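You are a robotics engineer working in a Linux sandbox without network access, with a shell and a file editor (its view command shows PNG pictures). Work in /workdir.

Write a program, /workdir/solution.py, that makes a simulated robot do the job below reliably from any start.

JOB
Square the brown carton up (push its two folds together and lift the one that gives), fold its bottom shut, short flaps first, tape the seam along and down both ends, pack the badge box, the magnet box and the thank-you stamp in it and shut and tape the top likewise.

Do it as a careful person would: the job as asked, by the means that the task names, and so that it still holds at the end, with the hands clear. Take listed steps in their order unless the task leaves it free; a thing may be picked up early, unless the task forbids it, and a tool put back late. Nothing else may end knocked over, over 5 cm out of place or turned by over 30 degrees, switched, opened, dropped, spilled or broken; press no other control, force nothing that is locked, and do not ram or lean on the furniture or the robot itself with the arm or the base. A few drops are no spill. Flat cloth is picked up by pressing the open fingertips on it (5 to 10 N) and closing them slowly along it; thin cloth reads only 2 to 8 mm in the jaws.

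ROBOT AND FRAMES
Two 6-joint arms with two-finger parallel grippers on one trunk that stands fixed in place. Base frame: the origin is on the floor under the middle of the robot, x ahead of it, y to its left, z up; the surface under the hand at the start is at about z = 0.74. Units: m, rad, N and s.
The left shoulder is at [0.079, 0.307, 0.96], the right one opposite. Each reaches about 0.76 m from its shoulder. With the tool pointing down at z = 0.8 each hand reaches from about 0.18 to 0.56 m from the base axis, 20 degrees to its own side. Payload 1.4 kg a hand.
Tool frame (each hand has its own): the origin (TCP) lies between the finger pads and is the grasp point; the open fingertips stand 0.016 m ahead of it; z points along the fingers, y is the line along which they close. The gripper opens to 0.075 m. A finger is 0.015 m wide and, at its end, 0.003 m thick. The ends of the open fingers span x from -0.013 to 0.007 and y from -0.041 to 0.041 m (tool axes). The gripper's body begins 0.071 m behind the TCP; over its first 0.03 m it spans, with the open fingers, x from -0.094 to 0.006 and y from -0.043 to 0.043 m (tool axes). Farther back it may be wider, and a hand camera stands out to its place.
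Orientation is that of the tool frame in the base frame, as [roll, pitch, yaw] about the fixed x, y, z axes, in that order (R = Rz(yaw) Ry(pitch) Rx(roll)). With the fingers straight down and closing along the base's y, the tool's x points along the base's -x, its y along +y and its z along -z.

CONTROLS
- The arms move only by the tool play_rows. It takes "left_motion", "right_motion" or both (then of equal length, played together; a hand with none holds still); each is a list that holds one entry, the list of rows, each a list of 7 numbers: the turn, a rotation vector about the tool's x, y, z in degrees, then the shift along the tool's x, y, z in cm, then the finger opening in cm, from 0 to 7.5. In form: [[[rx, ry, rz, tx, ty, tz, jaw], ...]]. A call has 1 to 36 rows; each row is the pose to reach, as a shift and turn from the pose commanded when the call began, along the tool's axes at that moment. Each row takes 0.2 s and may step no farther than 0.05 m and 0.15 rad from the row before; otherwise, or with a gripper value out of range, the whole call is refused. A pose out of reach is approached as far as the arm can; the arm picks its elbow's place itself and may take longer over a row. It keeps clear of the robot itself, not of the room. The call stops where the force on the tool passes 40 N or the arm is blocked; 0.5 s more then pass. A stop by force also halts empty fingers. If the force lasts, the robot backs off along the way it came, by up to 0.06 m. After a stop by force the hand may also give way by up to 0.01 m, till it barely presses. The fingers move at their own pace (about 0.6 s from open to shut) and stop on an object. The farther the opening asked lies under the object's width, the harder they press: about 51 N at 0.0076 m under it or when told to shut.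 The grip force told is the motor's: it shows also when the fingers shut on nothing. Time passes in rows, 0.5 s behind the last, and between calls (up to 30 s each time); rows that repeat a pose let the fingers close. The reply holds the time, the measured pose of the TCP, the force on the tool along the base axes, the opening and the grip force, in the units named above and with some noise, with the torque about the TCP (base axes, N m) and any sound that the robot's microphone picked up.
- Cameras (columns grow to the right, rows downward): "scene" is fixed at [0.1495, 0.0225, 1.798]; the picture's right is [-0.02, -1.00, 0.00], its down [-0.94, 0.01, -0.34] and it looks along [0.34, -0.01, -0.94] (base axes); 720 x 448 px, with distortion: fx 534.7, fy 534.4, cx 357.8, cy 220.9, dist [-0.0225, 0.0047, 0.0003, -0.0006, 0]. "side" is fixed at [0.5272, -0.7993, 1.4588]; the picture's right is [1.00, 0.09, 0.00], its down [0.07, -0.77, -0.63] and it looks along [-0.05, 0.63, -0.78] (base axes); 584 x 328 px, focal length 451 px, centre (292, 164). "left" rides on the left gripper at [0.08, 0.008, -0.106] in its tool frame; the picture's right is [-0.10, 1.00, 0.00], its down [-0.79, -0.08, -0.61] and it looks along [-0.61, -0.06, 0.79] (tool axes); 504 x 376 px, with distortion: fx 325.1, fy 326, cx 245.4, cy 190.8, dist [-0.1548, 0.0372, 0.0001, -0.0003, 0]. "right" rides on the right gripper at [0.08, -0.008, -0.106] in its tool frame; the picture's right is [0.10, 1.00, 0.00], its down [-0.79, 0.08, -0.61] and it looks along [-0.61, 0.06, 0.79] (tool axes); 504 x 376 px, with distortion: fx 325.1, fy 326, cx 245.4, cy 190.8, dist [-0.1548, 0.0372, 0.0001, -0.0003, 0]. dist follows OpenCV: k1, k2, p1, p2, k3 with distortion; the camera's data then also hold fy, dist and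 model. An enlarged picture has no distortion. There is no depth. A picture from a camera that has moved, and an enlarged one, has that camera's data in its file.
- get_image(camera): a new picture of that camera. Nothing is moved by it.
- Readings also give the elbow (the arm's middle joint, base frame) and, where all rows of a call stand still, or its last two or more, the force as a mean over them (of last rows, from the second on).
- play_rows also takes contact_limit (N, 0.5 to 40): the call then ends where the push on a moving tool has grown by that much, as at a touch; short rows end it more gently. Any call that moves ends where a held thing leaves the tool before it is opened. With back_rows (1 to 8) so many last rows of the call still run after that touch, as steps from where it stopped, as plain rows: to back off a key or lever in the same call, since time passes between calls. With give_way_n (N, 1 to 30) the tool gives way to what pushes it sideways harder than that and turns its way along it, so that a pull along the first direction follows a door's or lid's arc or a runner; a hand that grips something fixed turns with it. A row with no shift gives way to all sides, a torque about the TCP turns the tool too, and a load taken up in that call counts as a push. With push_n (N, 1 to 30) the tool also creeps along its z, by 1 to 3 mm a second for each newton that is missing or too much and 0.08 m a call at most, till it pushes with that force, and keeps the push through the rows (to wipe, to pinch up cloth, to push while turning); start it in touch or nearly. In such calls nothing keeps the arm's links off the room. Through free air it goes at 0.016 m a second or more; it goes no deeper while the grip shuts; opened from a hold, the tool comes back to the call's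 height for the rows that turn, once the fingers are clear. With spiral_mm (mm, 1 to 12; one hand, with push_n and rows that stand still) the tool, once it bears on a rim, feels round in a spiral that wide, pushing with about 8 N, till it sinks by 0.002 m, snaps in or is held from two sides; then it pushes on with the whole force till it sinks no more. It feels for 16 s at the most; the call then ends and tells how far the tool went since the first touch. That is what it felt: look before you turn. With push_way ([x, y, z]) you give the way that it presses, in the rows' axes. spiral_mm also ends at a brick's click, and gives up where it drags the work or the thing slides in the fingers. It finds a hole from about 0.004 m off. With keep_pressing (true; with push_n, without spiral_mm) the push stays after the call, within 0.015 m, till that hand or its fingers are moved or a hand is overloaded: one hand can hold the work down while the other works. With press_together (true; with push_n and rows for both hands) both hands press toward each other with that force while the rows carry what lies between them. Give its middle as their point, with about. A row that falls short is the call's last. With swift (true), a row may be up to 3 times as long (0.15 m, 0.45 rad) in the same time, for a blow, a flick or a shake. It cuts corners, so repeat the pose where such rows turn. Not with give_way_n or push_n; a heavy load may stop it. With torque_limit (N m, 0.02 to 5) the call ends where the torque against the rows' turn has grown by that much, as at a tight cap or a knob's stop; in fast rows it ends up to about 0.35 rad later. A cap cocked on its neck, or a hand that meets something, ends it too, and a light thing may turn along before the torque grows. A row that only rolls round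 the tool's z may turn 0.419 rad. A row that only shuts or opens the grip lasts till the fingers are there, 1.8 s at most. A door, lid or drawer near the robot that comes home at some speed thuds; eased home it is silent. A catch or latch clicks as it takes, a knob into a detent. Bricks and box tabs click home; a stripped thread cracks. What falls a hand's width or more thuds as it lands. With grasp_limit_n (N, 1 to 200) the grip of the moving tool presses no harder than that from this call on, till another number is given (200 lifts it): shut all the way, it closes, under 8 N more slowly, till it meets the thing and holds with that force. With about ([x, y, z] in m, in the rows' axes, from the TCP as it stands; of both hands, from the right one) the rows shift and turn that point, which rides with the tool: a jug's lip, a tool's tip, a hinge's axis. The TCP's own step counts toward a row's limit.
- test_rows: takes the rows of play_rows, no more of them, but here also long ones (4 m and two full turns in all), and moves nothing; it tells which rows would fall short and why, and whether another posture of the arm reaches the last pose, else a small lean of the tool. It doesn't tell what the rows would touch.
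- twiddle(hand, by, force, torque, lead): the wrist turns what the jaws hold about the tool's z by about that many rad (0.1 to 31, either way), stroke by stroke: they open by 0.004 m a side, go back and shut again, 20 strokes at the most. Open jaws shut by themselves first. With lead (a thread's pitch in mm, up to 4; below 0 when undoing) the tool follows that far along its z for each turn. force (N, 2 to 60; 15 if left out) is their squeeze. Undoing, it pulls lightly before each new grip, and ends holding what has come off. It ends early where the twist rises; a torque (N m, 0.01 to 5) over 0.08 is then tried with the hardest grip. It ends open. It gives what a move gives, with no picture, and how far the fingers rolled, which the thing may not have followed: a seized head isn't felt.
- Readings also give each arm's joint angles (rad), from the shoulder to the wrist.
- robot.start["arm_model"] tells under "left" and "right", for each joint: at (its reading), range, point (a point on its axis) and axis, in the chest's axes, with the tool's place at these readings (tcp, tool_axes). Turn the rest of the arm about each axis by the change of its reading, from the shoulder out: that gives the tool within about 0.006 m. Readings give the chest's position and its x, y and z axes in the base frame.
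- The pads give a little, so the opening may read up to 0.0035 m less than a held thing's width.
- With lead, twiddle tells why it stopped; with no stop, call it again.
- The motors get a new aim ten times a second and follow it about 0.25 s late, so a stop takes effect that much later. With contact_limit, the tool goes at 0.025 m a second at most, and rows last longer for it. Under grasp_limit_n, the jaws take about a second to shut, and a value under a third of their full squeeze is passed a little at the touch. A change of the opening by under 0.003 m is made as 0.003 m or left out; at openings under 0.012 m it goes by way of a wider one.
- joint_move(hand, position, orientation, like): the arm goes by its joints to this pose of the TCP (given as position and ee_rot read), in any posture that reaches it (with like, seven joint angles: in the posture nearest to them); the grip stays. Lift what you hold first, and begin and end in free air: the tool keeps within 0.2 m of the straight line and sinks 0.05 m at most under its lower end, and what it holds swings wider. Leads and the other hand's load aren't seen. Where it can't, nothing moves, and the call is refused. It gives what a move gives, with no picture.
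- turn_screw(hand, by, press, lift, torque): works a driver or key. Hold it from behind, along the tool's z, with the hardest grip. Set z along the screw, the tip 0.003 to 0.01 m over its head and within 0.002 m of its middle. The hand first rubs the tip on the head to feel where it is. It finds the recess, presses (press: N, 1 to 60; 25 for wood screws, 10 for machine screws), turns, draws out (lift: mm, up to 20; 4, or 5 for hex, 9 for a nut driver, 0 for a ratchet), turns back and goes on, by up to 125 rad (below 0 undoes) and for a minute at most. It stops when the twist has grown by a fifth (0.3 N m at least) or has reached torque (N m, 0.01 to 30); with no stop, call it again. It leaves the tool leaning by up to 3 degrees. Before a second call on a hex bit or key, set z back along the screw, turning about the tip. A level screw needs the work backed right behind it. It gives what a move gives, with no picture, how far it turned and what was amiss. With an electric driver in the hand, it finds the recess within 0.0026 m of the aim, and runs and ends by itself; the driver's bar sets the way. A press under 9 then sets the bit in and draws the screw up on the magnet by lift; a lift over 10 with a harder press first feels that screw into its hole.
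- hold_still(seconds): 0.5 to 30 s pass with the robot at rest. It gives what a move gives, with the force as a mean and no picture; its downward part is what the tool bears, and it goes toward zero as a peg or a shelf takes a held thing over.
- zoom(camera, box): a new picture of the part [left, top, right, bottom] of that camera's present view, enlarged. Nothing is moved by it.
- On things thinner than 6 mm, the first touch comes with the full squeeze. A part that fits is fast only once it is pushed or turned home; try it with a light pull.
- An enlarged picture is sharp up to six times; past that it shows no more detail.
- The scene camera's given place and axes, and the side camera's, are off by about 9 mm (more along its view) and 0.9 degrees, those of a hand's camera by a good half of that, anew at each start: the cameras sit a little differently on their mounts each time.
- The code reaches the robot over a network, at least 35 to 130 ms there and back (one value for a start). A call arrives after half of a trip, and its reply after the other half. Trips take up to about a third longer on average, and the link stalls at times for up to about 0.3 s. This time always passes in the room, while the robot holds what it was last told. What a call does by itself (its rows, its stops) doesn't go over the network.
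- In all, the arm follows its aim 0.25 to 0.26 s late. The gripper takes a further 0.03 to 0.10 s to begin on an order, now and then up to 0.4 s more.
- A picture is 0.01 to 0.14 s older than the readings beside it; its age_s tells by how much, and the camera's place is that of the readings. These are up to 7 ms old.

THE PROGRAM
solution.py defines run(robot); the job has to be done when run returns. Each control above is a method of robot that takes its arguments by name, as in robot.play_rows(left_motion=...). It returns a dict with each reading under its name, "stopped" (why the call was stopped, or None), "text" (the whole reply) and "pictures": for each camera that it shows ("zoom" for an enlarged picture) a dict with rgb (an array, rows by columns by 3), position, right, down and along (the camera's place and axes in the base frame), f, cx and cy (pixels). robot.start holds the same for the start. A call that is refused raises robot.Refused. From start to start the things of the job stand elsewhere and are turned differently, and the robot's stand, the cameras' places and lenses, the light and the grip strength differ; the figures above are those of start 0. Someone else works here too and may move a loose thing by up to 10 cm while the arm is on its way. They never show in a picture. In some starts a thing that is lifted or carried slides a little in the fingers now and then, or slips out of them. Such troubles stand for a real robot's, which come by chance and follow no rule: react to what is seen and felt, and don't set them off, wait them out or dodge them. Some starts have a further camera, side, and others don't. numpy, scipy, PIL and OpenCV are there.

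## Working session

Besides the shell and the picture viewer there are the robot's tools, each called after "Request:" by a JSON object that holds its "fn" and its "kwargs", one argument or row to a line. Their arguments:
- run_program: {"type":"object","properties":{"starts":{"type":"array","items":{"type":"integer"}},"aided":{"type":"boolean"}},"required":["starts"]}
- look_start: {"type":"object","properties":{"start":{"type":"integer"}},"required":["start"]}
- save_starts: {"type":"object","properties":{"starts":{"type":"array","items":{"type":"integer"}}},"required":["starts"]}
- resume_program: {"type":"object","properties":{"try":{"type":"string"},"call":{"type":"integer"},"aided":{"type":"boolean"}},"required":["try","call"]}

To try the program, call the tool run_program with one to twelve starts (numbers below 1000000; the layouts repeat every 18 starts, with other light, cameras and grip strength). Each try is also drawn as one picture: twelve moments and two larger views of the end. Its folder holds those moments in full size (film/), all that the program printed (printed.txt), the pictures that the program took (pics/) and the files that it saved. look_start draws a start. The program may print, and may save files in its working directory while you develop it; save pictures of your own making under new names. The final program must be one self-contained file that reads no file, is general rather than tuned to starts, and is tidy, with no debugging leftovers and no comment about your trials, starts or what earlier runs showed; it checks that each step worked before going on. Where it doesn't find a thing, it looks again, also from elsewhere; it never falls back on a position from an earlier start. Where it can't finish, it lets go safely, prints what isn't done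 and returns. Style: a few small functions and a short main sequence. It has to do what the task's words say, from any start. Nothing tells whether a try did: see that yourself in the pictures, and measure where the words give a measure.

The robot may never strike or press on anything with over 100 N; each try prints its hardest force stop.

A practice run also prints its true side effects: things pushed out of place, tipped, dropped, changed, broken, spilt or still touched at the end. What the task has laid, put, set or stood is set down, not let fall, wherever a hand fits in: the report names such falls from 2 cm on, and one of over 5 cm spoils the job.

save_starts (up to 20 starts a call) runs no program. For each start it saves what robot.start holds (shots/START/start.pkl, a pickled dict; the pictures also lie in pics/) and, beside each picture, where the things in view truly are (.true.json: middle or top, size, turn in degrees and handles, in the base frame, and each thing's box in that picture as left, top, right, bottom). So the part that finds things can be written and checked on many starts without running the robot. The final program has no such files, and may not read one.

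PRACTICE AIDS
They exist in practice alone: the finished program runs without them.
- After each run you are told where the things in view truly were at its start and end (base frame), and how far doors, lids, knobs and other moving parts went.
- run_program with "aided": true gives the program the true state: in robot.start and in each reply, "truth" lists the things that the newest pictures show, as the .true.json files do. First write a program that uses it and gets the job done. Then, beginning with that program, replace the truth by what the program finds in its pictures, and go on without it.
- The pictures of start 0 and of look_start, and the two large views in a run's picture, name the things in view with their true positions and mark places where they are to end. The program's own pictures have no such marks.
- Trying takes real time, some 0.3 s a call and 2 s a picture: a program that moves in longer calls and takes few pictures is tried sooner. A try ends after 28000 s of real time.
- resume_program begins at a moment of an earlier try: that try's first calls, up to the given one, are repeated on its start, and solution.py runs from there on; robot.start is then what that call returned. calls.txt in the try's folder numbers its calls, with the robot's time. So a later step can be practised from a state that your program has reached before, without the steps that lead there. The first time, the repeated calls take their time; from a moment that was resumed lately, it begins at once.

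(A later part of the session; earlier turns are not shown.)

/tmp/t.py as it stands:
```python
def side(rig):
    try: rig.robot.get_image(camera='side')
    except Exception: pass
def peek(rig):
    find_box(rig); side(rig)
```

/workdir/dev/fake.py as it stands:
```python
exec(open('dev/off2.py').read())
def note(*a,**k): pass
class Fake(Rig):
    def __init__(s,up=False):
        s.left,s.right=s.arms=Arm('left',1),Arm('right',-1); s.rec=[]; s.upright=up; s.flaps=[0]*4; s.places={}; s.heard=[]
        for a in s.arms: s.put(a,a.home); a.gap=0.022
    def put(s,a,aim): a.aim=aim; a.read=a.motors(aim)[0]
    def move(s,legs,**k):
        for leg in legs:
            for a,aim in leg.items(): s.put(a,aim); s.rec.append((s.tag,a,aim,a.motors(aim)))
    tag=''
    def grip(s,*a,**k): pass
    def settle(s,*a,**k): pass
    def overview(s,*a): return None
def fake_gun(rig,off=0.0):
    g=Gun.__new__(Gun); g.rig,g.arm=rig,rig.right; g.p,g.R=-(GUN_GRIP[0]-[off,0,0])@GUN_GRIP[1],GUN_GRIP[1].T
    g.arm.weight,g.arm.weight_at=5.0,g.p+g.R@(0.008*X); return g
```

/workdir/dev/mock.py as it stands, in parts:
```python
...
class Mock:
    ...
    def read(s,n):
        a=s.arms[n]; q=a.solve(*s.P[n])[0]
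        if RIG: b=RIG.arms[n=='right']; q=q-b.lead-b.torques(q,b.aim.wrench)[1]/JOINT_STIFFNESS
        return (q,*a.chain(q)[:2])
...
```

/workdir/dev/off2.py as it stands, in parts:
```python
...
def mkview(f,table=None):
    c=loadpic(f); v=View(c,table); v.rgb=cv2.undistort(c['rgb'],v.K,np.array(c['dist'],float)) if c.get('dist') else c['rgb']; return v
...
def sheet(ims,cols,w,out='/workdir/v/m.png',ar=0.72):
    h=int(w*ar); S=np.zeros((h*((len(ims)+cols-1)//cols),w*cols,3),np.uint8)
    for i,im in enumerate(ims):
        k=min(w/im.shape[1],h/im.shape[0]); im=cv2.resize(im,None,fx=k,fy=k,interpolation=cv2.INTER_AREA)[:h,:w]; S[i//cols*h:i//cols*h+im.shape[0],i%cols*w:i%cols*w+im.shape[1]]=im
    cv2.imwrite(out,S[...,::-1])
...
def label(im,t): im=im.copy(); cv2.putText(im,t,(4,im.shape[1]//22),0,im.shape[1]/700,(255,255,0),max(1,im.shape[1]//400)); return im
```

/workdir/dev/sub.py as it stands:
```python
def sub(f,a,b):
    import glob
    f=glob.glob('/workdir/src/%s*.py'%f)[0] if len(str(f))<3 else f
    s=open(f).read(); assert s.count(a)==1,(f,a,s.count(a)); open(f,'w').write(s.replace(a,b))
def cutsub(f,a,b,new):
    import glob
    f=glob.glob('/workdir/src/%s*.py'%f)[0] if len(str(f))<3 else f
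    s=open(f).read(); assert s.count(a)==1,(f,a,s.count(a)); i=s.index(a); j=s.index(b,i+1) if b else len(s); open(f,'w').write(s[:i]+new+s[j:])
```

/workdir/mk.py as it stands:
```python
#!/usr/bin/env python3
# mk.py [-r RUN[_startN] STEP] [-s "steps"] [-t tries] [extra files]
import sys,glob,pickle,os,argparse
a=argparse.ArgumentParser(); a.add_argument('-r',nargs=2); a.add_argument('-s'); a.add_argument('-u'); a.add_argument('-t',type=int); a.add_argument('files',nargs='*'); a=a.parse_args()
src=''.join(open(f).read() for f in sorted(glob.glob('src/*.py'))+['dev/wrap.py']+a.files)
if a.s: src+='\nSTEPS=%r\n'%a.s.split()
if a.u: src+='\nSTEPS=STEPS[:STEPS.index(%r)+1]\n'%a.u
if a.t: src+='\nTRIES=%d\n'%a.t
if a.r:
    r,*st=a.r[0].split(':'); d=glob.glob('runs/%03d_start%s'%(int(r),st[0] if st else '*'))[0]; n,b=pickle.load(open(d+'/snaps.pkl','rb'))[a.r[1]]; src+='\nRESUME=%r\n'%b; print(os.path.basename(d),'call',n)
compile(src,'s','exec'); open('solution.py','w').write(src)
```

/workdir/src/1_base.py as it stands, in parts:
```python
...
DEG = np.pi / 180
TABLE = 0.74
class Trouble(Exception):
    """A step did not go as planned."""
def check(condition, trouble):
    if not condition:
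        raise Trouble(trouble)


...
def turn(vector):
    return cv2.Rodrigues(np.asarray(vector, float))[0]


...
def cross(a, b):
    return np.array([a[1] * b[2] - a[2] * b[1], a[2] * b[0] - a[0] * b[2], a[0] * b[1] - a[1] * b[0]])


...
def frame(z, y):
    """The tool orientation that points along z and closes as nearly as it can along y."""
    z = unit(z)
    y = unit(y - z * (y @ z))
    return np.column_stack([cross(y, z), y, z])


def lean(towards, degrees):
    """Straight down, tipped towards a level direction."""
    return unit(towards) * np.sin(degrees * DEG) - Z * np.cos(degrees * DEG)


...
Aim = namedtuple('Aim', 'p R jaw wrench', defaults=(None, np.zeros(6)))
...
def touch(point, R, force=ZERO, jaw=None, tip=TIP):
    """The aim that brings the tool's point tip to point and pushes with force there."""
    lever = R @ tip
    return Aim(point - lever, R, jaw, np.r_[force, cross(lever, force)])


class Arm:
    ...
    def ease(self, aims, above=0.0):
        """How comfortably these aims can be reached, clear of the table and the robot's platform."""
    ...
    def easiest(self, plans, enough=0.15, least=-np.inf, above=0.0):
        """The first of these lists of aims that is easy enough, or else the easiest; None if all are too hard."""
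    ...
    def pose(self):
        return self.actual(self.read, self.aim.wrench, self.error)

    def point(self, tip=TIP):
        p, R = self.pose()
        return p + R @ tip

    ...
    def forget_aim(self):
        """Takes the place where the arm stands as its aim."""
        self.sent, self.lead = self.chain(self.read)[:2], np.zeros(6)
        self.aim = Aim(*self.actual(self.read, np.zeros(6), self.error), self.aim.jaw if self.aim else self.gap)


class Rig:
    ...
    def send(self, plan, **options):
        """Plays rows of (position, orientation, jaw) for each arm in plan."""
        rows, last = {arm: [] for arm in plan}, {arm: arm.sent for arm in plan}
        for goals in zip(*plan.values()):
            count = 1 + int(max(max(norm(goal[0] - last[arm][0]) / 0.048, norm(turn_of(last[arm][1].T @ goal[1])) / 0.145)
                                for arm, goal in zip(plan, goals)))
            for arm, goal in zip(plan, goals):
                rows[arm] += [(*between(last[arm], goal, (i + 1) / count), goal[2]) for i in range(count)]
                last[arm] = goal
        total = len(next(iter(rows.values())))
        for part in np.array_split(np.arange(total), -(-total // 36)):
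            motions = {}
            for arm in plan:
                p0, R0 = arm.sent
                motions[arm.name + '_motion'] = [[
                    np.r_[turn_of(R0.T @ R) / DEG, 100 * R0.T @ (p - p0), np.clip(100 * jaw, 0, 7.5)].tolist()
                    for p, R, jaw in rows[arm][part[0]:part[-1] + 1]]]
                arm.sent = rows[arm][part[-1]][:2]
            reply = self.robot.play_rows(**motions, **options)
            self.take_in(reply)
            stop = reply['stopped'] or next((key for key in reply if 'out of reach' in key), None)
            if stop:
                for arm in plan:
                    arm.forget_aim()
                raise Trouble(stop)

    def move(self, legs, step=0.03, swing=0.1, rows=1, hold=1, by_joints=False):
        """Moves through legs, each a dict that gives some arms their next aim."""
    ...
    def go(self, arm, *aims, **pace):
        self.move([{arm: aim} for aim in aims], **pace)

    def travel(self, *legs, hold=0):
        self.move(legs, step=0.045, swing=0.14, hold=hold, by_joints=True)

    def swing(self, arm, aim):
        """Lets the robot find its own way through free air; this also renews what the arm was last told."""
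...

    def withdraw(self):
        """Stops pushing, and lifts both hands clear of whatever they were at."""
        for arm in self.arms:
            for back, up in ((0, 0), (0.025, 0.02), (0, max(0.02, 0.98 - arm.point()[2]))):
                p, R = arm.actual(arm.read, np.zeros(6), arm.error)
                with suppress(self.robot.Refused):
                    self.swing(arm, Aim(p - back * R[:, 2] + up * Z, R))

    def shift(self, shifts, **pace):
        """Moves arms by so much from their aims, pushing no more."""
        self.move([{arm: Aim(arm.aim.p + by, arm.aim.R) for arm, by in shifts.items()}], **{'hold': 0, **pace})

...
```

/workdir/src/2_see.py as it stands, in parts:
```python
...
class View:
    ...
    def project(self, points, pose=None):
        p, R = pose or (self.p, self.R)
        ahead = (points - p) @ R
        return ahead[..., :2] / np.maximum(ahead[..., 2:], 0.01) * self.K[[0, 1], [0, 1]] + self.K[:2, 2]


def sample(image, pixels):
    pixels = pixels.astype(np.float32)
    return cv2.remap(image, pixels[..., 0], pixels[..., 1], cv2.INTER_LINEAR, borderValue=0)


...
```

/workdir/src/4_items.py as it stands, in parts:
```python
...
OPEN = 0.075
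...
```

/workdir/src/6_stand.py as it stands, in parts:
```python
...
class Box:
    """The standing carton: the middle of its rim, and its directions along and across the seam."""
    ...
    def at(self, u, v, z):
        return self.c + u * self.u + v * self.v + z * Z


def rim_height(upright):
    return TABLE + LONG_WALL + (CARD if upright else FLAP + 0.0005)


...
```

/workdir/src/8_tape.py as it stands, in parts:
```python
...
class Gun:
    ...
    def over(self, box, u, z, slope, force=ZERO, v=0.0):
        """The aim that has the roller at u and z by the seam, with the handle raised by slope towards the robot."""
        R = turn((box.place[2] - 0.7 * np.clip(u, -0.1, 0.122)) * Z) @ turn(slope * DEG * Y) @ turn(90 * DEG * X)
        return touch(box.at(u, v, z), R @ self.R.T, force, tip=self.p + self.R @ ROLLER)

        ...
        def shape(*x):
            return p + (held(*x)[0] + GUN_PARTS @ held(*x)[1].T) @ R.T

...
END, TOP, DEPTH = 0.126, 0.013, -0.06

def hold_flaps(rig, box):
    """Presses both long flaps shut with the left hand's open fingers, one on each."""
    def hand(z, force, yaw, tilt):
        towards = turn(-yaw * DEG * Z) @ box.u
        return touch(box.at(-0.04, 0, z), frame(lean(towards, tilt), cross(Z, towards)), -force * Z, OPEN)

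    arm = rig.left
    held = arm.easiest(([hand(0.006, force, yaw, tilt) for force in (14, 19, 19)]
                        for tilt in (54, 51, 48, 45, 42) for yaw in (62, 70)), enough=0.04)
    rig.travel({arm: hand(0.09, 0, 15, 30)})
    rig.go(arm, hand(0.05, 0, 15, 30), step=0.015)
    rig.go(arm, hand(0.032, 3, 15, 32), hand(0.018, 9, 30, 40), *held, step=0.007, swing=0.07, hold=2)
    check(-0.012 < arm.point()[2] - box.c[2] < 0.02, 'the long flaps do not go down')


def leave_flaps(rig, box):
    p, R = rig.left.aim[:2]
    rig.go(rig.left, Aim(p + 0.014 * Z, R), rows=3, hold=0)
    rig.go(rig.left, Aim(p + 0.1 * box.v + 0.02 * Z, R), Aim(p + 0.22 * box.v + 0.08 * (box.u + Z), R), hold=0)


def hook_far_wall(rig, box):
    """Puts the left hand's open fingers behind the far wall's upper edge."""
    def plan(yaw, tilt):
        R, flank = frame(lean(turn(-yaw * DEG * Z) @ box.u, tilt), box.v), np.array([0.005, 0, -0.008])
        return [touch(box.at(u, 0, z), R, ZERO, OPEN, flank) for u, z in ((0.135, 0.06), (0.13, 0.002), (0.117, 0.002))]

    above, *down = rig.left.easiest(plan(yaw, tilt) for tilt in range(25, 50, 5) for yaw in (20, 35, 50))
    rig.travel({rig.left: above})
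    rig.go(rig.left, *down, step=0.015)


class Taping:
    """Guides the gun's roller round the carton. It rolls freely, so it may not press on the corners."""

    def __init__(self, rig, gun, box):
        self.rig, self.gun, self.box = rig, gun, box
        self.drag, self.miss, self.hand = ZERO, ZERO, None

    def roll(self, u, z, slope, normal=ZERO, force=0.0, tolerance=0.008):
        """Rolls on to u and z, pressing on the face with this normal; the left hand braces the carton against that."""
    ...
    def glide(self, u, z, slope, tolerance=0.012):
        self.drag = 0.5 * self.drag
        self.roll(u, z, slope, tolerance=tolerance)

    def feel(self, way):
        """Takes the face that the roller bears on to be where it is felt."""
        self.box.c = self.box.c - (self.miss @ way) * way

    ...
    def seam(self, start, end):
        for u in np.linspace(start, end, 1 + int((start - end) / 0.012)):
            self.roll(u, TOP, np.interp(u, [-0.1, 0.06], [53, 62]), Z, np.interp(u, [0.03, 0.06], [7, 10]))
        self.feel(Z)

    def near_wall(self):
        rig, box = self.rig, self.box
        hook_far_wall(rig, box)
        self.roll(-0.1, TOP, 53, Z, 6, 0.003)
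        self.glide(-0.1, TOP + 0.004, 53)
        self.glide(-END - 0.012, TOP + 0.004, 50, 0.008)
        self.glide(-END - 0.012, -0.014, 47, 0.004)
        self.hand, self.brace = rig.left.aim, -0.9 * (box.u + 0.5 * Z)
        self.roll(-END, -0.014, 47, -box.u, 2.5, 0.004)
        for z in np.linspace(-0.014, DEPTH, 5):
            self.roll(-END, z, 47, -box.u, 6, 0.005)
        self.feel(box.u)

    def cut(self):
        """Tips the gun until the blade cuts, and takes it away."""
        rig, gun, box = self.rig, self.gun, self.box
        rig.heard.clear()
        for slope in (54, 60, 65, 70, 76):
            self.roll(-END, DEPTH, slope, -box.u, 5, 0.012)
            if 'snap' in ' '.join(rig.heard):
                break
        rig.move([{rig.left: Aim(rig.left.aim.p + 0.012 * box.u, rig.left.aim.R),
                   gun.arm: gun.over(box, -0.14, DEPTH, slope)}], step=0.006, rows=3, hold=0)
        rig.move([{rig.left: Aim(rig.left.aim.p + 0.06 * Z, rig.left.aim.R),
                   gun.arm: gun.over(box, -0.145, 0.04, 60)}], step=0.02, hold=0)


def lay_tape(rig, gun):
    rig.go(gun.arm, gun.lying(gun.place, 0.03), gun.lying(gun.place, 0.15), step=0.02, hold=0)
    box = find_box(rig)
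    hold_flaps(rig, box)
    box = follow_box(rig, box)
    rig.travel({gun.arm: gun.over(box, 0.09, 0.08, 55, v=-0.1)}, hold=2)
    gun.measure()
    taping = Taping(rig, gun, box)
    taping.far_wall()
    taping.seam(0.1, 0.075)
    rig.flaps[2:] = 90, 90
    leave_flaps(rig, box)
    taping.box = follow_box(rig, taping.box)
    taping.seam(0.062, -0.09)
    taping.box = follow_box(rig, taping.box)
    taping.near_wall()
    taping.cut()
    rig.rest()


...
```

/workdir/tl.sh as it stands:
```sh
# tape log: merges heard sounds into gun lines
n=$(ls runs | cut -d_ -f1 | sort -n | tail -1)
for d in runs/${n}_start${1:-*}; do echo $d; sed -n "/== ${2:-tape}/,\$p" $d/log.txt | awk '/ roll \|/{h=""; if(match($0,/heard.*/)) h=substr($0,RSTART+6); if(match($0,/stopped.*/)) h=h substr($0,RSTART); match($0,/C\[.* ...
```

```bash
cd /workdir && ./tl.sh
```

```text
runs/075_start5
== tape #177 300s C[358 -41 866] az17 B95/94/46/46 T0/0/1/1
  item tape gun [546 -664] err [-4 -2] 1
  box [358 -44] [17 88 1 95 95 43 45] 0.86 1.0 true C[358 -41 866] az17 B95/94/46/46 T0/0/1/1
  box [357 -41] [17 88 2 95 95 90 90] 0.74 0.99 true C[357 -39 866] az17 B95/94/90/90 T0/0/3/0
  held [10.7  1.1 -4.9  0.4  1.3  0.3] 0.66 0.91
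#193 336s far_wall |l[314 -53 920] e[-5 3 -2]2d F[1 1 21] g75 |r[378 -17 1146] e[-2 1 4]1d F[2 0 -3] g22 C[357 -39 866] az17 B95/94/90/90 T0/0/3/0
#194 90 13 2 [-0.1  0.   0. ] T [91 0 14] R[92 0 15] al 62 C[357 -39 866] 17 
#195 341s far_wall |l[314 -52 920] e[-5 3 -2]2d F[-1 -1 20] g75 |r[493 13 1057] e[-1 2 3]1d F[-5 -1 -6] g22 C[357 -39 866] az17 B95/94/90/90 T0/0/3/0
#196 136 -60 0.0 [-0.1 -0.2  0.3] T [134 5 -64] R[137 4 -65] al 81  
#197 136 -60 0.0 [-0.2 -0.4  0.6] T [136 5 -65] R[138 3 -65] al 80  
#198 136 -60 0.0 [-0.3 -0.6  0.9] T [136 5 -64] R[138 3 -65] al 80  
#199 136 -60 0.0 [-0.5 -0.7  1.2] T [135 5 -63] R[138 3 -65] al 81  
#200 136 -60 0.0 [-0.6 -0.9  1.3] T [133 4 -60] R[138 2 -61] al 81  
#201 126 -60 2 [-0.  -1.   1.2] T [126 2 -57] R[129 2 -59] al 81  
#202 126 -60 5 [-0.  -1.2  1.2] T [126 3 -59] R[126 4 -60] al 80  
#203 126 -48 5 [ 0.  -1.4  1.9] T [126 4 -48] R[125 3 -49] al 79  rip
#204 126 -36 5 [ 0.  -1.5  2. ] T [125 0 -36] R[126 1 -37] al 77  rip
#205 126 -24 5 [ 0.  -1.3  1.9] T [127 -3 -21] R[127 -2 -21] al 72  
#206 126 -13 5 [-0.  -1.1  1.8] T [125 -4 -12] R[126 -3 -12] al 69  rip
#207 129 -8 0.0 [-0.4 -0.5  0.8] T [138 -2 -4] R[135 -1 -6] al 65  
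#208 129 26 0.0 [-0.4 -0.3  0.3] T [135 0 30] R[132 1 28] al 61  
#209 100 24 0.0 [-0.2 -0.1  0.1] T [103 0 26] R[101 -1 24] al 62  
#210 100 13 2.5 [-0.1 -0.1  0. ] T [98 1 13] R[97 0 12] al 62  
#211 100 13 10.0 [0. 0. 0.] T [96 1 13] R[99 -2 12] al 63  rip
#212 88 13 10.0 [-0.2  0.1  0. ] T [91 0 14] R[91 -1 13] al 62  rip
#213 75 13 10.0 [-0.4  0.2  0. ] T [80 1 14] R[79 -1 13] al 61  
#214 368s leave_flaps |l[319 -48 930] e[0 7 -7]2d F[0 0 -2] g75 |r[369 -23 1116] e[3 0 -1]0d F[3 2 5] g22 C[357 -39 866] az17 B95/94/90/90 T0/0/2/0
#215 371s leave_flaps |l[338 181 998] e[5 2 -4]2d F[0 1 -1] g75 |r[369 -23 1116] e[2 0 -1]0d F[3 1 6] g22 C[357 -39 866] az17 B95/94/90/90 T0/0/2/0
  box [356 -42] [17 88 2 95 95 90 90] 0.86 0.99 true C[357 -39 866] az17 B95/94/90/90 T0/0/2/0
#217 62 13 10.0 [-0.5  0.1  0. ] T [63 2 14] R[64 1 13] al 62  rip
#218 49 13 8.9 [-0.7  0.   0. ] T [51 3 14] R[52 2 14] al 61  rip
#219 37 13 7.7 [-0.8 -0.1  0. ] T [37 3 14] R[38 2 14] al 61  rip
#220 24 13 7.0 [-0.8 -0.2  0. ] T [22 4 13] R[25 2 14] al 61  
#221 11 13 7.0 [-0.7 -0.4  0. ] T [7 4 13] R[8 3 13] al 60  rip
#222 -1 13 7.0 [-0.5 -0.5  0. ] T [-5 3 14] R[-4 2 13] al 59  rip
#223 -14 13 7.0 [-0.4 -0.5  0. ] T [-15 3 14] R[-15 1 14] al 58  rip
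#224 -27 13 7.0 [-0.4 -0.5  0. ] T [-28 1 14] R[-27 0 14] al 57  
#225 -39 13 7.0 [-0.4 -0.4  0. ] T [-40 0 14] R[-39 -1 14] al 56  rip
#226 -52 13 7.0 [-0.3 -0.4  0. ] T [-55 0 14] R[-53 -1 13] al 56  rip
#227 -65 13 7.0 [-0.4 -0.3  0. ] T [-65 -1 14] R[-64 -1 13] al 55  
#228 -77 13 7.0 [-0.4 -0.2  0. ] T [-77 -1 14] R[-77 -1 13] al 54  rip
#229 -90 13 7.0 [-0.4 -0.2  0. ] T [-90 2 14] R[-90 0 13] al 53  rip
  box [356 -42] [17 88 2 95 95 90 90] 0.72 0.96 true C[357 -39 866] az17 B95/94/90/90 T0/0/2/0
#231 393s hook_far_wall |l[499 -10 953] e[0 -7 -5]2d F[-4 3 -3] g75 |r[183 -87 1106] e[-1 1 0]0d F[1 0 4] g22 C[357 -39 866] az17 B95/94/90/90 T0/0/2/0
#232 395s hook_far_wall |l[483 -6 895] e[1 1 -6]1d F[4 -2 0] g75 |r[182 -87 1106] e[-1 0 0]0d F[1 0 4] g22 C[357 -39 866] az17 B95/94/90/90 T0/0/2/0
#233 -100 13 6 [-0.3 -0.2  0. ] T [-104 2 13] R[-101 0 13] al 53  
#234 -100 17 0.0 [ 0.1 -0.3  0.1] T [-104 5 17] R[-104 3 15] al 53 C[357 -40 866] 17 
#235 -138 17 0.0 [-0.1 -0.2 -0.2] T [-136 4 23] R[-136 1 21] al 49  
#236 -138 -14 0.0 [ 0.1 -0.2 -0.2] T [-140 3 -11] R[-140 1 -13] al 46  
#237 -126 -14 2.5 [ 0.  -0.1  0.2] T [-126 8 -16] R[-128 -1 -20] al 47 C[358 -43 866] 19 
#238 -126 -14 2.5 [-0.  -0.2  0.5] T [-128 8 -18] R[-127 1 -19] al 49  
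#239 -126 -14 2.5 [ 0.  -0.2  0.8] T [-128 8 -18] R[-127 1 -19] al 49  
#240 -126 -14 2.5 [ 0.  -0.2  1.1] T [-128 8 -18] R[-127 0 -18] al 49  
#241 -126 -14 6 [-0.  -0.3  1.3] T [-127 7 -17] R[-126 1 -17] al 48 C[357 -43 866] 19 rip
#242 -126 -26 6 [ 0.  -0.4  0.8] T [-126 9 -18] R[-125 2 -18] al 46  rip
#243 -126 -26 6 [ 0.  -0.5  0.4] T [-127 10 -19] R[-125 1 -19] al 47  
#244 -126 -26 6 [-0.  -0.5  0.1] T [-127 10 -20] R[-125 1 -19] al 47  
#245 -126 -26 6 [ 0.  -0.6 -0.2] T [-126 11 -21] R[-125 1 -21] al 46  
#246 -126 -26 6 [-0.  -0.7 -0.5] T [-125 11 -20] R[-125 1 -21] al 46  
#247 -126 -37 6 [-0.  -0.8 -1. ] T [-127 9 -30] R[-124 1 -29] al 46  snap
#248 -126 -37 6 [-0.  -0.9 -1.3] T [-127 9 -30] R[-125 1 -31] al 46 C[357 -42 866] 19 
#249 -126 -37 6 [-0.  -0.9 -1.7] T [-126 10 -30] R[-124 1 -30] al 46  
#250 -126 -37 6 [-0.  -1.  -2.2] T [-126 10 -30] R[-124 1 -29] al 46  
#251 -126 -37 6 [-0.  -1.1 -2.5] T [-126 10 -30] R[-124 1 -30] al 46  
#252 -126 -48 6 [-0.  -0.2 -2. ] T [-127 -7 -57] R[-125 -14 -57] al 47  
#253 -126 -48 6 [ 0.   0.7 -1.4] T [-127 -7 -57] R[-125 -15 -58] al 47  
#254 -126 -48 6 [ 0.   1.5 -0.9] T [-125 -7 -56] R[-125 -14 -57] al 47  
#255 -126 -48 6 [-0.   2.2 -0.5] T [-128 -7 -57] R[-126 -11 -55] al 48 C[356 -40 866] 19 
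#256 -126 -48 6 [-0.   2.1 -0.6] T [-126 2 -48] R[-127 2 -47] al 47 C[353 -38 867] 18 
#257 -126 -60 6 [ 0.   1.6 -1.2] T [-127 9 -51] R[-128 8 -50] al 47 C[353 -38 866] 18 
#258 -126 -60 6 [ 0.   1.1 -1.8] T [-127 9 -52] R[-128 9 -50] al 47  
#259 -126 -60 6 [-0.   0.5 -2.3] T [-127 9 -52] R[-128 9 -51] al 47  
#260 -126 -60 6 [ 0.   0.  -2.5] T [-126 9 -51] R[-127 9 -51] al 46  
#261 -126 -60 6 [ 0.  -0.3 -2.5] T [-126 7 -56] R[-127 6 -55] al 47 C[353 -39 866] 19 
#262 -126 -60 5 [ 0.  -0.5 -2.2] T [-135 5 -63] R[-133 4 -64] al 56 C[354 -37 866] 19 
#263 -126 -60 5 [ 0.  -1.  -2.3] T [-141 9 -59] R[-136 8 -58] al 62 C[355 -37 866] 19 
#264 -126 -60 5 [ 0.  -1.6 -2.5] T [-145 10 -55] R[-139 10 -55] al 68 C[356 -36 866] 19 
#265 -126 -60 5 [ 0.  -2.3 -2.5] T [-151 12 -50] R[-143 11 -51] al 73  
#266 -126 -60 5 [ 0.1 -2.6 -2.5] T [-151 12 -50] R[-142 10 -52] al 73  
#267 -126 -60 5 [ 0.2 -2.7 -2.5] T [-151 12 -50] R[-143 11 -52] al 73  
#268 -126 -60 5 [ 0.2 -2.7 -2.5] T [-149 12 -50] R[-142 11 -52] al 73  
#269 -126 -60 5 [ 0.2 -2.7 -2.5] T [-149 12 -50] R[-142 11 -52] al 73  
#270 -126 -60 5 [ 0.2 -2.7 -2.5] T [-154 13 -44] R[-146 11 -46] al 80  
#271 -126 -60 5 [ 0.2 -2.7 -2.5] T [-154 13 -44] R[-146 11 -46] al 80  
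#272 -126 -60 5 [ 0.2 -2.7 -2.5] T [-154 13 -44] R[-146 11 -46] al 80  
#273 -126 -60 5 [ 0.2 -2.7 -2.5] T [-154 12 -44] R[-146 11 -46] al 80  
#274 -126 -60 5 [ 0.2 -2.7 -2.5] T [-154 12 -44] R[-146 11 -46] al 80  
  TROUBLE tape the roller does not follow the carton
== FAILED tape
```

```bash
cd /workdir && cat > /tmp/a.py <<'EOF'
exec(open('dev/fake.py').read())
for up in (0,1):
  for place in ([0.357,-0.032,17],[0.345,-0.044,20.5],[0.345,-0.02,13.5],[0.369,-0.044,20.5]):
    rig=Fake(up); box=Box(np.array(place)*[1,1,DEG],rim_height(up)); g=fake_gun(rig,0.011); a=rig.right
    print(up,place,[round(a.ease([g.over(box,*k)]),2) for k in ((-0.138,0.017,50),(-0.138,-0.014,44),(-0.138,-0.014,41),(-0.126,-0.014,41,5.5*box.u),(-0.126,-0.03,41,5.5*box.u),(-0.126,-0.06,41,5.5*box.u),(-0.126,-0.06,43,5.5*box.u),(0.15,0.04,68),(0.147,-0.06,80),(0.126,-0.06,80,-5*box.u))])
    def hand(u,z,force,yaw,tilt):
        t=turn(-yaw*DEG*Z)@box.u; return touch(box.at(u,0,z),frame(lean(t,tilt),cross(Z,t)),-force*Z,OPEN)
    print('    ',[round(rig.left.ease([hand(0.04,0.06,0,y,t),hand(0.04,0.005,19,y,t)]),2) for y in (40,) for t in (20,25,30,35,40)],[round(rig.left.ease([hand(-0.04,0.006,19,y,t)]),2) for t in (54,51,48,45,42) for y in (62,70)])
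EOF
python3 /tmp/a.py
```

```text
0 [0.357, -0.032, 17] [np.float64(0.48), np.float64(0.44), np.float64(0.35), np.float64(0.41), np.float64(0.38), np.float64(0.26), np.float64(0.3), np.float64(0.3), np.float64(0.3), np.float64(0.29)]
     [np.float64(0.3), np.float64(0.46), np.float64(0.61), np.float64(0.54), np.float64(0.43)] [np.float64(0.13), np.float64(0.13), np.float64(0.2), np.float64(0.21), np.float64(0.26), np.float64(0.28), np.float64(0.31), np.float64(0.33), np.float64(0.37), np.float64(0.38)]
0 [0.345, -0.044, 20.5] [np.float64(0.0), np.float64(-0.03), np.float64(-0.14), np.float64(0.05), np.float64(0.1), np.float64(0.22), np.float64(0.27), np.float64(0.28), np.float64(0.24), np.float64(0.32)]
     [np.float64(0.28), np.float64(0.44), np.float64(0.59), np.float64(0.53), np.float64(0.42)] [np.float64(0.11), np.float64(0.12), np.float64(0.18), np.float64(0.2), np.float64(0.24), np.float64(0.25), np.float64(0.3), np.float64(0.31), np.float64(0.35), np.float64(0.36)]
0 [0.345, -0.02, 13.5] [np.float64(0.1), np.float64(0.06), np.float64(0.04), np.float64(0.12), np.float64(0.12), np.float64(0.12), np.float64(0.13), np.float64(0.18), np.float64(0.18), np.float64(0.16)]
     [np.float64(0.35), np.float64(0.51), np.float64(0.65), np.float64(0.56), np.float64(0.45)] [np.float64(0.15), np.float64(0.15), np.float64(0.23), np.float64(0.23), np.float64(0.29), np.float64(0.31), np.float64(0.34), np.float64(0.36), np.float64(0.4), np.float64(0.42)]
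0 [0.369, -0.044, 20.5] [np.float64(0.05), np.float64(0.08), np.float64(0.02), np.float64(0.16), np.float64(0.23), np.float64(0.33), np.float64(0.35), np.float64(0.11), np.float64(-0.07), np.float64(0.18)]
     [np.float64(0.22), np.float64(0.4), np.float64(0.56), np.float64(0.51), np.float64(0.4)] [np.float64(0.1), np.float64(0.11), np.float64(0.19), np.float64(0.19), np.float64(0.23), np.float64(0.24), np.float64(0.28), np.float64(0.3), np.float64(0.33), np.float64(0.35)]
1 [0.357, -0.032, 17] [np.float64(0.42), np.float64(0.2), np.float64(0.16), np.float64(0.16), np.float64(0.1), np.float64(-0.02), np.float64(0.01), np.float64(0.3), np.float64(0.3), np.float64(0.29)]
     [np.float64(0.55), np.float64(0.44), np.float64(0.34), np.float64(0.24), np.float64(0.16)] [np.float64(-0.26), np.float64(-0.16), np.float64(-0.24), np.float64(-0.13), np.float64(-0.21), np.float64(-0.1), np.float64(-0.16), np.float64(-0.07), np.float64(-0.09), np.float64(-0.03)]
1 [0.345, -0.044, 20.5] [np.float64(0.25), np.float64(0.25), np.float64(0.16), np.float64(0.28), np.float64(0.22), np.float64(0.12), np.float64(0.14), np.float64(0.4), np.float64(0.4), np.float64(0.39)]
     [np.float64(0.44), np.float64(0.33), np.float64(0.22), np.float64(0.13), np.float64(0.06)] [np.float64(-0.35), np.float64(-0.26), np.float64(-0.33), np.float64(-0.24), np.float64(-0.25), np.float64(-0.21), np.float64(-0.18), np.float64(-0.17), np.float64(-0.11), np.float64(-0.1)]
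1 [0.345, -0.02, 13.5] [np.float64(0.1), np.float64(0.06), np.float64(-0.05), np.float64(0.05), np.float64(-0.0), np.float64(-0.13), np.float64(-0.07), np.float64(0.18), np.float64(0.18), np.float64(0.16)]
     [np.float64(0.49), np.float64(0.38), np.float64(0.28), np.float64(0.18), np.float64(0.1)] [np.float64(-0.31), np.float64(-0.2), np.float64(-0.29), np.float64(-0.17), np.float64(-0.21), np.float64(-0.14), np.float64(-0.14), np.float64(-0.11), np.float64(-0.07), np.float64(-0.07)]
1 [0.369, -0.044, 20.5] [np.float64(0.32), np.float64(0.35), np.float64(0.31), np.float64(0.32), np.float64(0.26), np.float64(0.16), np.float64(0.19), np.float64(0.43), np.float64(0.42), np.float64(0.42)]
     [np.float64(0.55), np.float64(0.51), np.float64(0.4), np.float64(0.31), np.float64(0.22)] [np.float64(-0.21), np.float64(-0.11), np.float64(-0.19), np.float64(-0.09), np.float64(-0.16), np.float64(-0.06), np.float64(-0.13), np.float64(-0.02), np.float64(-0.09), np.float64(0.02)]
```

```bash
cd /workdir && ls shots | tr '\n' ' '; ls shots/0 shots/0/pics; cat > /tmp/a.py <<'EOF'
exec(open('dev/fake.py').read())
ims=[]
for s in range(18):
    f=glob.glob(f'shots/{s}/pics/*scene.png')[0]; v=mkview(f)
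    xs=np.arange(0.85,0.2,-0.002); ys=np.arange(0.4,-0.4,-0.002)
    G=np.dstack([*np.meshgrid(xs,ys,indexing='ij'),np.full((len(xs),len(ys)),TABLE)])
    im=sample(v.rgb,v.project(G)).copy()
    for x in (0.5,0.55,0.6): cv2.line(im,(0,int((0.85-x)/0.002)),(400,int((0.85-x)/0.002)),(255,0,0) if x==0.55 else (255,255,0),1)
    cv2.circle(im,(int((0.4-0.015)/0.002),int((0.85-0.535)/0.002)),4,(0,255,0),-1)
    ims.append(label(im,str(s)))
sheet(ims,6,260,ar=0.8)
EOF
python3 /tmp/a.py
```

```text
0 1 10 11 12 13 14 15 16 17 2 3 4 5 6 7 8 9 shots/0:
pics
start.pkl

shots/0/pics:
000_left.json
000_left.png
000_left.true.json
000_right.json
000_right.png
000_right.true.json
000_scene.json
000_scene.png
000_scene.true.json
000_side.json
000_side.png
000_side.true.json
```

View /workdir/v/m.png

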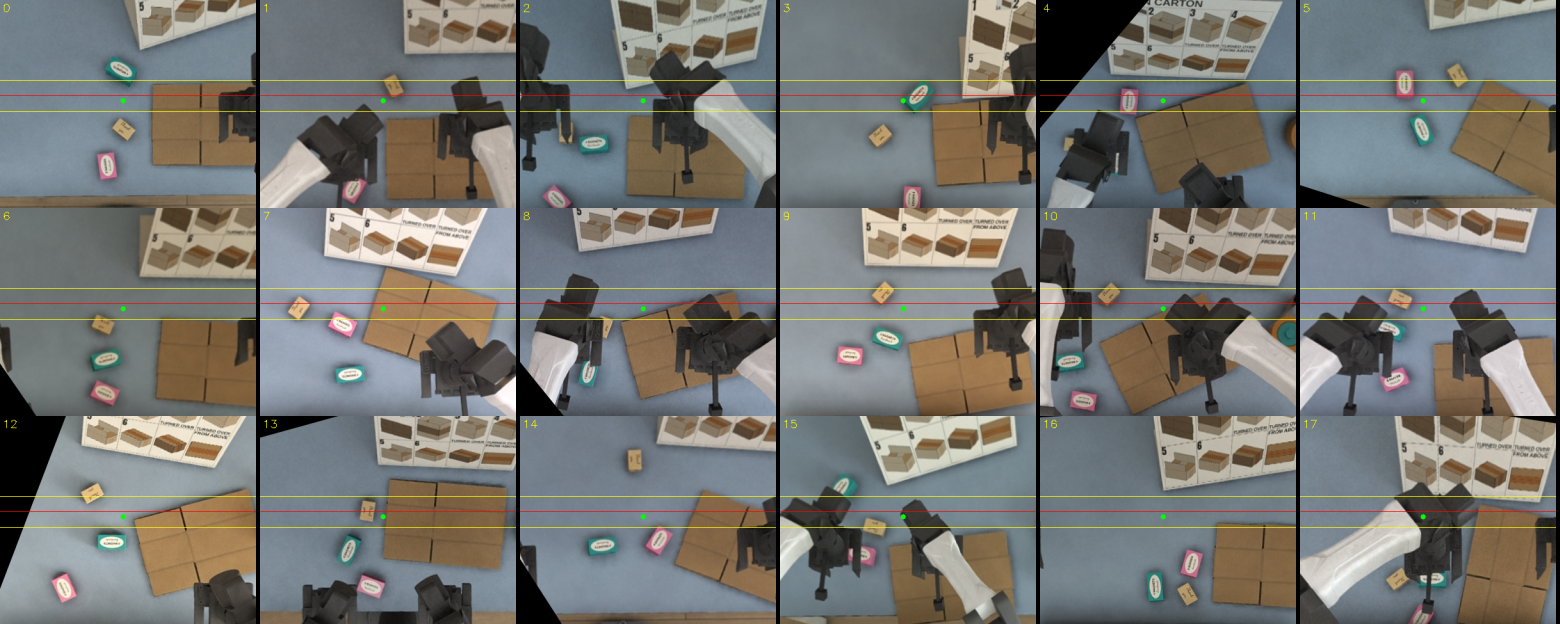

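```bash
cd /workdir && python3 - <<'EOF'
exec(open('dev/sub.py').read())
sub(1,'''                for arm in plan:
                    arm.forget_aim()
                raise Trouble(stop)
''','''                for arm in plan:
                    arm.forget_aim()
                    with suppress(self.robot.Refused):
                        self.swing(arm, arm.aim)
                raise Trouble(stop)
''')
cutsub(1,'    def withdraw(self)','    def shift','''    def withdraw(self):
        """Stops pushing, and lifts both hands clear of whatever they were at."""
        poses = {arm: arm.pose() for arm in self.arms}
        for back, height in ((0, 0), (0.02, 0), (0.02, 0.98)):
            with suppress(Trouble):
                self.move([{arm: Aim(p - back * R[:, 2] + max(back, height - p[2]) * Z, R)
                            for arm, (p, R) in poses.items()}], rows=3)

''')
cutsub(8,'def hold_flaps','def leave_flaps','''def pressing(box, u, z, force, yaw, tilt):
    """The left hand's open fingers on the top, one each side of the seam."""
    towards = turn(-yaw * DEG * Z) @ box.u
    return touch(box.at(u, 0, z), frame(lean(towards, tilt), cross(Z, towards)), -force * Z, OPEN)


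def hold_flaps(rig, box):
    """Presses both long flaps shut near the robot's end, and the carton down on the table."""
    arm, hand = rig.left, partial(pressing, box, -0.04)
    held = arm.easiest(([hand(0.006, force, yaw, tilt) for force in (14, 19, 19)]
                        for tilt in (54, 51, 48, 45, 42) for yaw in (62, 70)), enough=0.02)
    rig.travel({arm: hand(0.09, 0, 15, 30)})
    rig.go(arm, hand(0.05, 0, 15, 30), step=0.015)
    rig.go(arm, hand(0.032, 3, 15, 32), hand(0.018, 9, 30, 40), *held, step=0.007, swing=0.07, hold=2)
    check(-0.012 < arm.point()[2] - box.c[2] < 0.02, 'the long flaps do not go down')


''')
cutsub(8,'def hook_far_wall','class Taping','''def hold_far_end(rig, box):
    rig.travel({rig.left: pressing(box, 0.04, 0.06, 0, 42, 26)})
    rig.go(rig.left, *(pressing(box, 0.04, z, force, 42, 26) for z, force in ((0.012, 0), (0.003, 4), (0.003, 19))),
           step=0.015, rows=3)


''')
cutsub(8,'    def near_wall','def lay_tape','''    def near_wall(self):
        rig, box = self.rig, self.box
        hold_far_end(rig, box)
        self.roll(-0.098, TOP, 52, Z, 6, 0.003)
        self.glide(-0.098, TOP + 0.004, 52)
        self.glide(-END - 0.012, TOP + 0.004, 48, 0.008)
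        self.glide(-END - 0.01, -0.014, 42, 0.004)
        self.hand, self.brace = rig.left.aim, -0.45 * box.u
        self.roll(-END, -0.014, 41, -box.u, 2.5, 0.004)
        for z in np.linspace(-0.014, DEPTH, 5):
            self.roll(-END, z, 41, -box.u, 5.5, 0.005)
        self.feel(box.u)

    def cut(self):
        """Tips the gun until the blade cuts, and takes it away."""
        rig, gun, box = self.rig, self.gun, self.box
        rig.heard.clear()
        for slope in (48, 53, 58, 63):
            self.roll(-END - 0.0008 * (slope - 46), DEPTH, slope, -box.u, 5, 0.014)
            if 'snap' in ' '.join(rig.heard):
                break
        rig.move([{rig.left: self.hand, gun.arm: gun.over(box, -0.148, DEPTH, slope)}], step=0.006, rows=3, hold=0)
        rig.move([{rig.left: Aim(self.hand.p + 0.01 * Z, self.hand.R), gun.arm: gun.over(box, -0.15, -0.01, 57)},
                  {rig.left: Aim(self.hand.p + 0.06 * Z, self.hand.R), gun.arm: gun.over(box, -0.145, 0.04, 60)}],
                 step=0.02, hold=0)


''')
EOF
./mk.py -r 74 tape -s "tape peek" -t 1 /tmp/t.py
```

```text
074_start5 call 177
```

Request:
{"fn": "resume_program", "kwargs": {
  "try": "074_start5",
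  "call": 177,
  "aided": true
}}

```text
start 5: the program ran to its end; ended at 455 s after 93 calls; force stops 0; side effects: none; picture: runs/076_start5/film.png
truly, at the start (base frame, m): badge box middle [0.568, 0.063, 0.755], turned -179.0 degrees; brown carton inside top [0.39, -0.209, 0.818], turned -117.0 degrees; magnet box middle [0.428, 0.013, 0.757], turned 23.0 degrees; thank-you stamp middle [0.595, -0.097, 0.752], turned -149.0 degrees; brown carton back wall middle [0.362, -0.363, 0.751], turned to 178.0 degrees (shut 90.0, open 0.0); brown carton back bottom flap middle [0.283, -0.323, 0.751], turned to 0.0 degrees (shut 90.0, open 0.0); brown carton right wall middle [0.346, -0.395, 0.744], turned to 2.0 degrees (shut 90.0, open 0.0); brown carton right bottom flap middle [0.27, -0.356, 0.744], turned to -0.0 degrees (shut 90.0, open 0.0); brown carton back top flap middle [0.441, -0.403, 0.751], turned to 0.0 degrees (shut 90.0, open 0.0); brown carton right top flap middle [0.421, -0.433, 0.744], turned to -0.0 degrees (shut 90.0, open 0.0); brown carton front bottom flap middle [0.35, -0.189, 0.742], turned to 0.0 degrees (shut 90.0, open 0.0); brown carton left wall middle [0.446, -0.198, 0.748], turned to 2.0 degrees (shut 90.0, open 0.0); brown carton left bottom flap middle [0.37, -0.16, 0.748], turned to 0.0 degrees (shut 90.0, open 0.0); brown carton front top flap middle [0.509, -0.27, 0.742], turned to 0.0 degrees (shut 90.0, open 0.0); brown carton left top flap middle [0.521, -0.237, 0.748], turned to 0.0 degrees (shut 90.0, open 0.0); teal tape gun middle [0.556, -0.662, 0.769], turned 19.0 degrees
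truly, at the end (base frame, m): brown carton middle [0.344, 0.032, 0.866], turned -163.0 degrees; badge box middle [0.408, 0.321, 0.755], turned 179.0 degrees; brown carton inside top [0.366, -0.041, 0.911], turned -163.0 degrees; magnet box middle [0.304, 0.322, 0.757], turned 0.0 degrees; thank-you stamp middle [0.507, 0.32, 0.752], turned -180.0 degrees; brown carton back wall middle [0.382, -0.117, 0.866], turned to 92.5 degrees (shut 90.0, open 0.0); brown carton back bottom flap middle [0.371, -0.08, 0.917], turned to 90.4 degrees (shut 90.0, open 0.0); brown carton right bottom flap middle [0.293, -0.065, 0.91], turned to 94.5 degrees (shut 90.0, open 0.0); brown carton right wall middle [0.256, -0.075, 0.866], turned to 87.5 degrees (shut 90.0, open 0.0); brown carton back top flap middle [0.382, -0.116, 0.778], turned to 1.6 degrees (shut 90.0, open 0.0); brown carton front bottom flap middle [0.355, -0.004, 0.917], turned to 90.4 degrees (shut 90.0, open 0.0); brown carton right top flap middle [0.256, -0.074, 0.782], turned to -0.0 degrees (shut 90.0, open 0.0); brown carton left bottom flap middle [0.433, -0.019, 0.91], turned to 94.7 degrees (shut 90.0, open 0.0); brown carton front top flap middle [0.344, 0.032, 0.778], turned to 0.8 degrees (shut 90.0, open 0.0)
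truly, parts that move: brown carton back wall turns from 90 (shut) to 0 (open) degrees: 178 at the start, 92.5 to 178 on the way, 92.5 at the end; brown carton back bottom flap turns from 90 (shut) to 0 (open) degrees: 0 at the start, 0 to 90.5 on the way, 90.4 at the end; brown carton right wall turns from 90 (shut) to 0 (open) degrees: 2 at the start, 2 to 87.5 on the way, 87.5 at the end; brown carton right bottom flap turns from 90 (shut) to 0 (open) degrees: -0 at the start, -0 to 94.5 on the way, 94.5 at the end; brown carton back top flap turns from 90 (shut) to 0 (open) degrees: 0 at the start, -0.3 to 1.6 on the way, 1.6 at the end; brown carton right top flap turns from 90 (shut) to 0 (open) degrees: -0 at the start, -0 to -0 on the way, -0 at the end; brown carton front bottom flap turns from 90 (shut) to 0 (open) degrees: 0 at the start, 0 to 90.4 on the way, 90.4 at the end; brown carton left wall turns from 90 (shut) to 0 (open) degrees: 2 at the start, 2 to 87.5 on the way, 87.5 at the end
```

```bash
cd /workdir && ./tl.sh | sed -n '/ -77 13/,$p'
```

```text
#240 -77 13 7.0 [-0.3 -0.1  0. ] T [-81 3 13] R[-78 -1 13] al 54  rip
#241 -90 13 7.0 [-0.3 -0.1  0. ] T [-92 4 14] R[-89 -1 13] al 53  rip
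  box [357 -42] [17 88 2 95 95 90 90] 0.72 0.97 true C[357 -40 866] az17 B95/94/90/90 T0/0/2/0
#243 408s hold_far_end |l[392 -31 971] e[-3 0 -3]1d F[-3 4 -2] g75 |r[180 -85 1104] e[-1 0 0]0d F[2 0 4] g22 C[357 -40 866] az17 B95/94/90/90 T0/0/2/0
#244 411s hold_far_end |l[388 -29 917] e[-7 2 1]2d F[0 1 23] g75 |r[179 -85 1104] e[-1 0 0]0d F[2 1 4] g22 C[358 -41 866] az17 B95/94/90/90 T0/0/1/2
#245 -98 13 6 [-0.1 -0.   0. ] T [-104 5 14] R[-101 -1 13] al 52 C[358 -41 866] 17 
#246 -98 17 0.0 [ 0.4 -0.1  0.2] T [-110 9 15] R[-106 2 14] al 53  
#247 -138 17 0.0 [ 0.2 -0.3 -0.2] T [-140 9 23] R[-138 3 21] al 46  
#248 -136 -14 0.0 [ 0.1 -0.2 -0.2] T [-139 6 -9] R[-136 1 -12] al 41  
#249 -126 -14 2.5 [-0.  -0.2 -0.2] T [-126 4 -9] R[-125 1 -13] al 40  
#250 -126 -14 5.5 [-0.  -0.2 -0.2] T [-127 4 -11] R[-124 0 -14] al 40  rip
#251 -126 -26 5.5 [-0.  -0.3 -0.6] T [-128 4 -17] R[-124 0 -19] al 39  
#252 -126 -26 5.5 [-0.  -0.3 -0.9] T [-127 4 -19] R[-124 0 -20] al 39  rip
#253 -126 -26 5.5 [ 0.  -0.3 -1.3] T [-129 4 -20] R[-123 0 -20] al 39  
#254 -126 -26 5.5 [-0.  -0.3 -1.4] T [-127 6 -20] R[-124 0 -22] al 39  
#255 -126 -37 5.5 [-0.  -0.1 -1.5] T [-128 3 -35] R[-124 -3 -36] al 40  
#256 -126 -48 5.5 [-0.   0.1 -1.5] T [-127 2 -48] R[-124 -4 -48] al 40  rip
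#257 -126 -60 5.5 [-0.   0.3 -1.5] T [-127 2 -60] R[-124 -4 -60] al 40  
#258 -128 -60 5 [-0.   0.6 -1. ] T [-130 0 -67] R[-128 -4 -68] al 49  snap
#259 433s cut |l[388 -29 916] e[-6 2 -1]2d F[-2 1 23] g75 |r[111 -106 1023] e[-1 1 1]1d F[1 0 -3] g22 C[358 -41 866] az17 B95/94/90/90 T0/0/1/2
#260 435s cut |l[397 -33 978] e[2 -2 1]1d F[-2 4 -2] g75 |r[155 -90 1140] e[6 3 -1]1d F[-1 0 -5] g22 C[358 -41 866] az17 B95/94/90/90 T0/0/1/2
== peek #267 451s C[358 -41 866] az17 B95/94/90/90 T0/0/1/2
  box [357 -44] [17 88 0 95 95 90 90] 0.92 0.93 true C[358 -41 866] az17 B95/94/90/90 T0/0/1/2
== end #270 454s C[358 -41 866] az17 B95/94/90/90 T0/0/1/2
```

```bash
cd /workdir && ls runs/076_start5/pics | tail -4; python3 - <<'EOF'
import cv2,glob,numpy as np
fs=sorted(glob.glob('runs/076_start5/pics/*.png'),key=lambda f:int(f.split('/')[-1].split('_')[0]))[-2:]
ims=[cv2.imread(f) for f in fs]; ims=[cv2.resize(i,None,fx=480/i.shape[0],fy=480/i.shape[0]) for i in ims]; cv2.imwrite('v/m.png',np.hstack(ims))
EOF
```

```text
316_zoom.json
316_zoom.png
317_side.json
317_side.png
```

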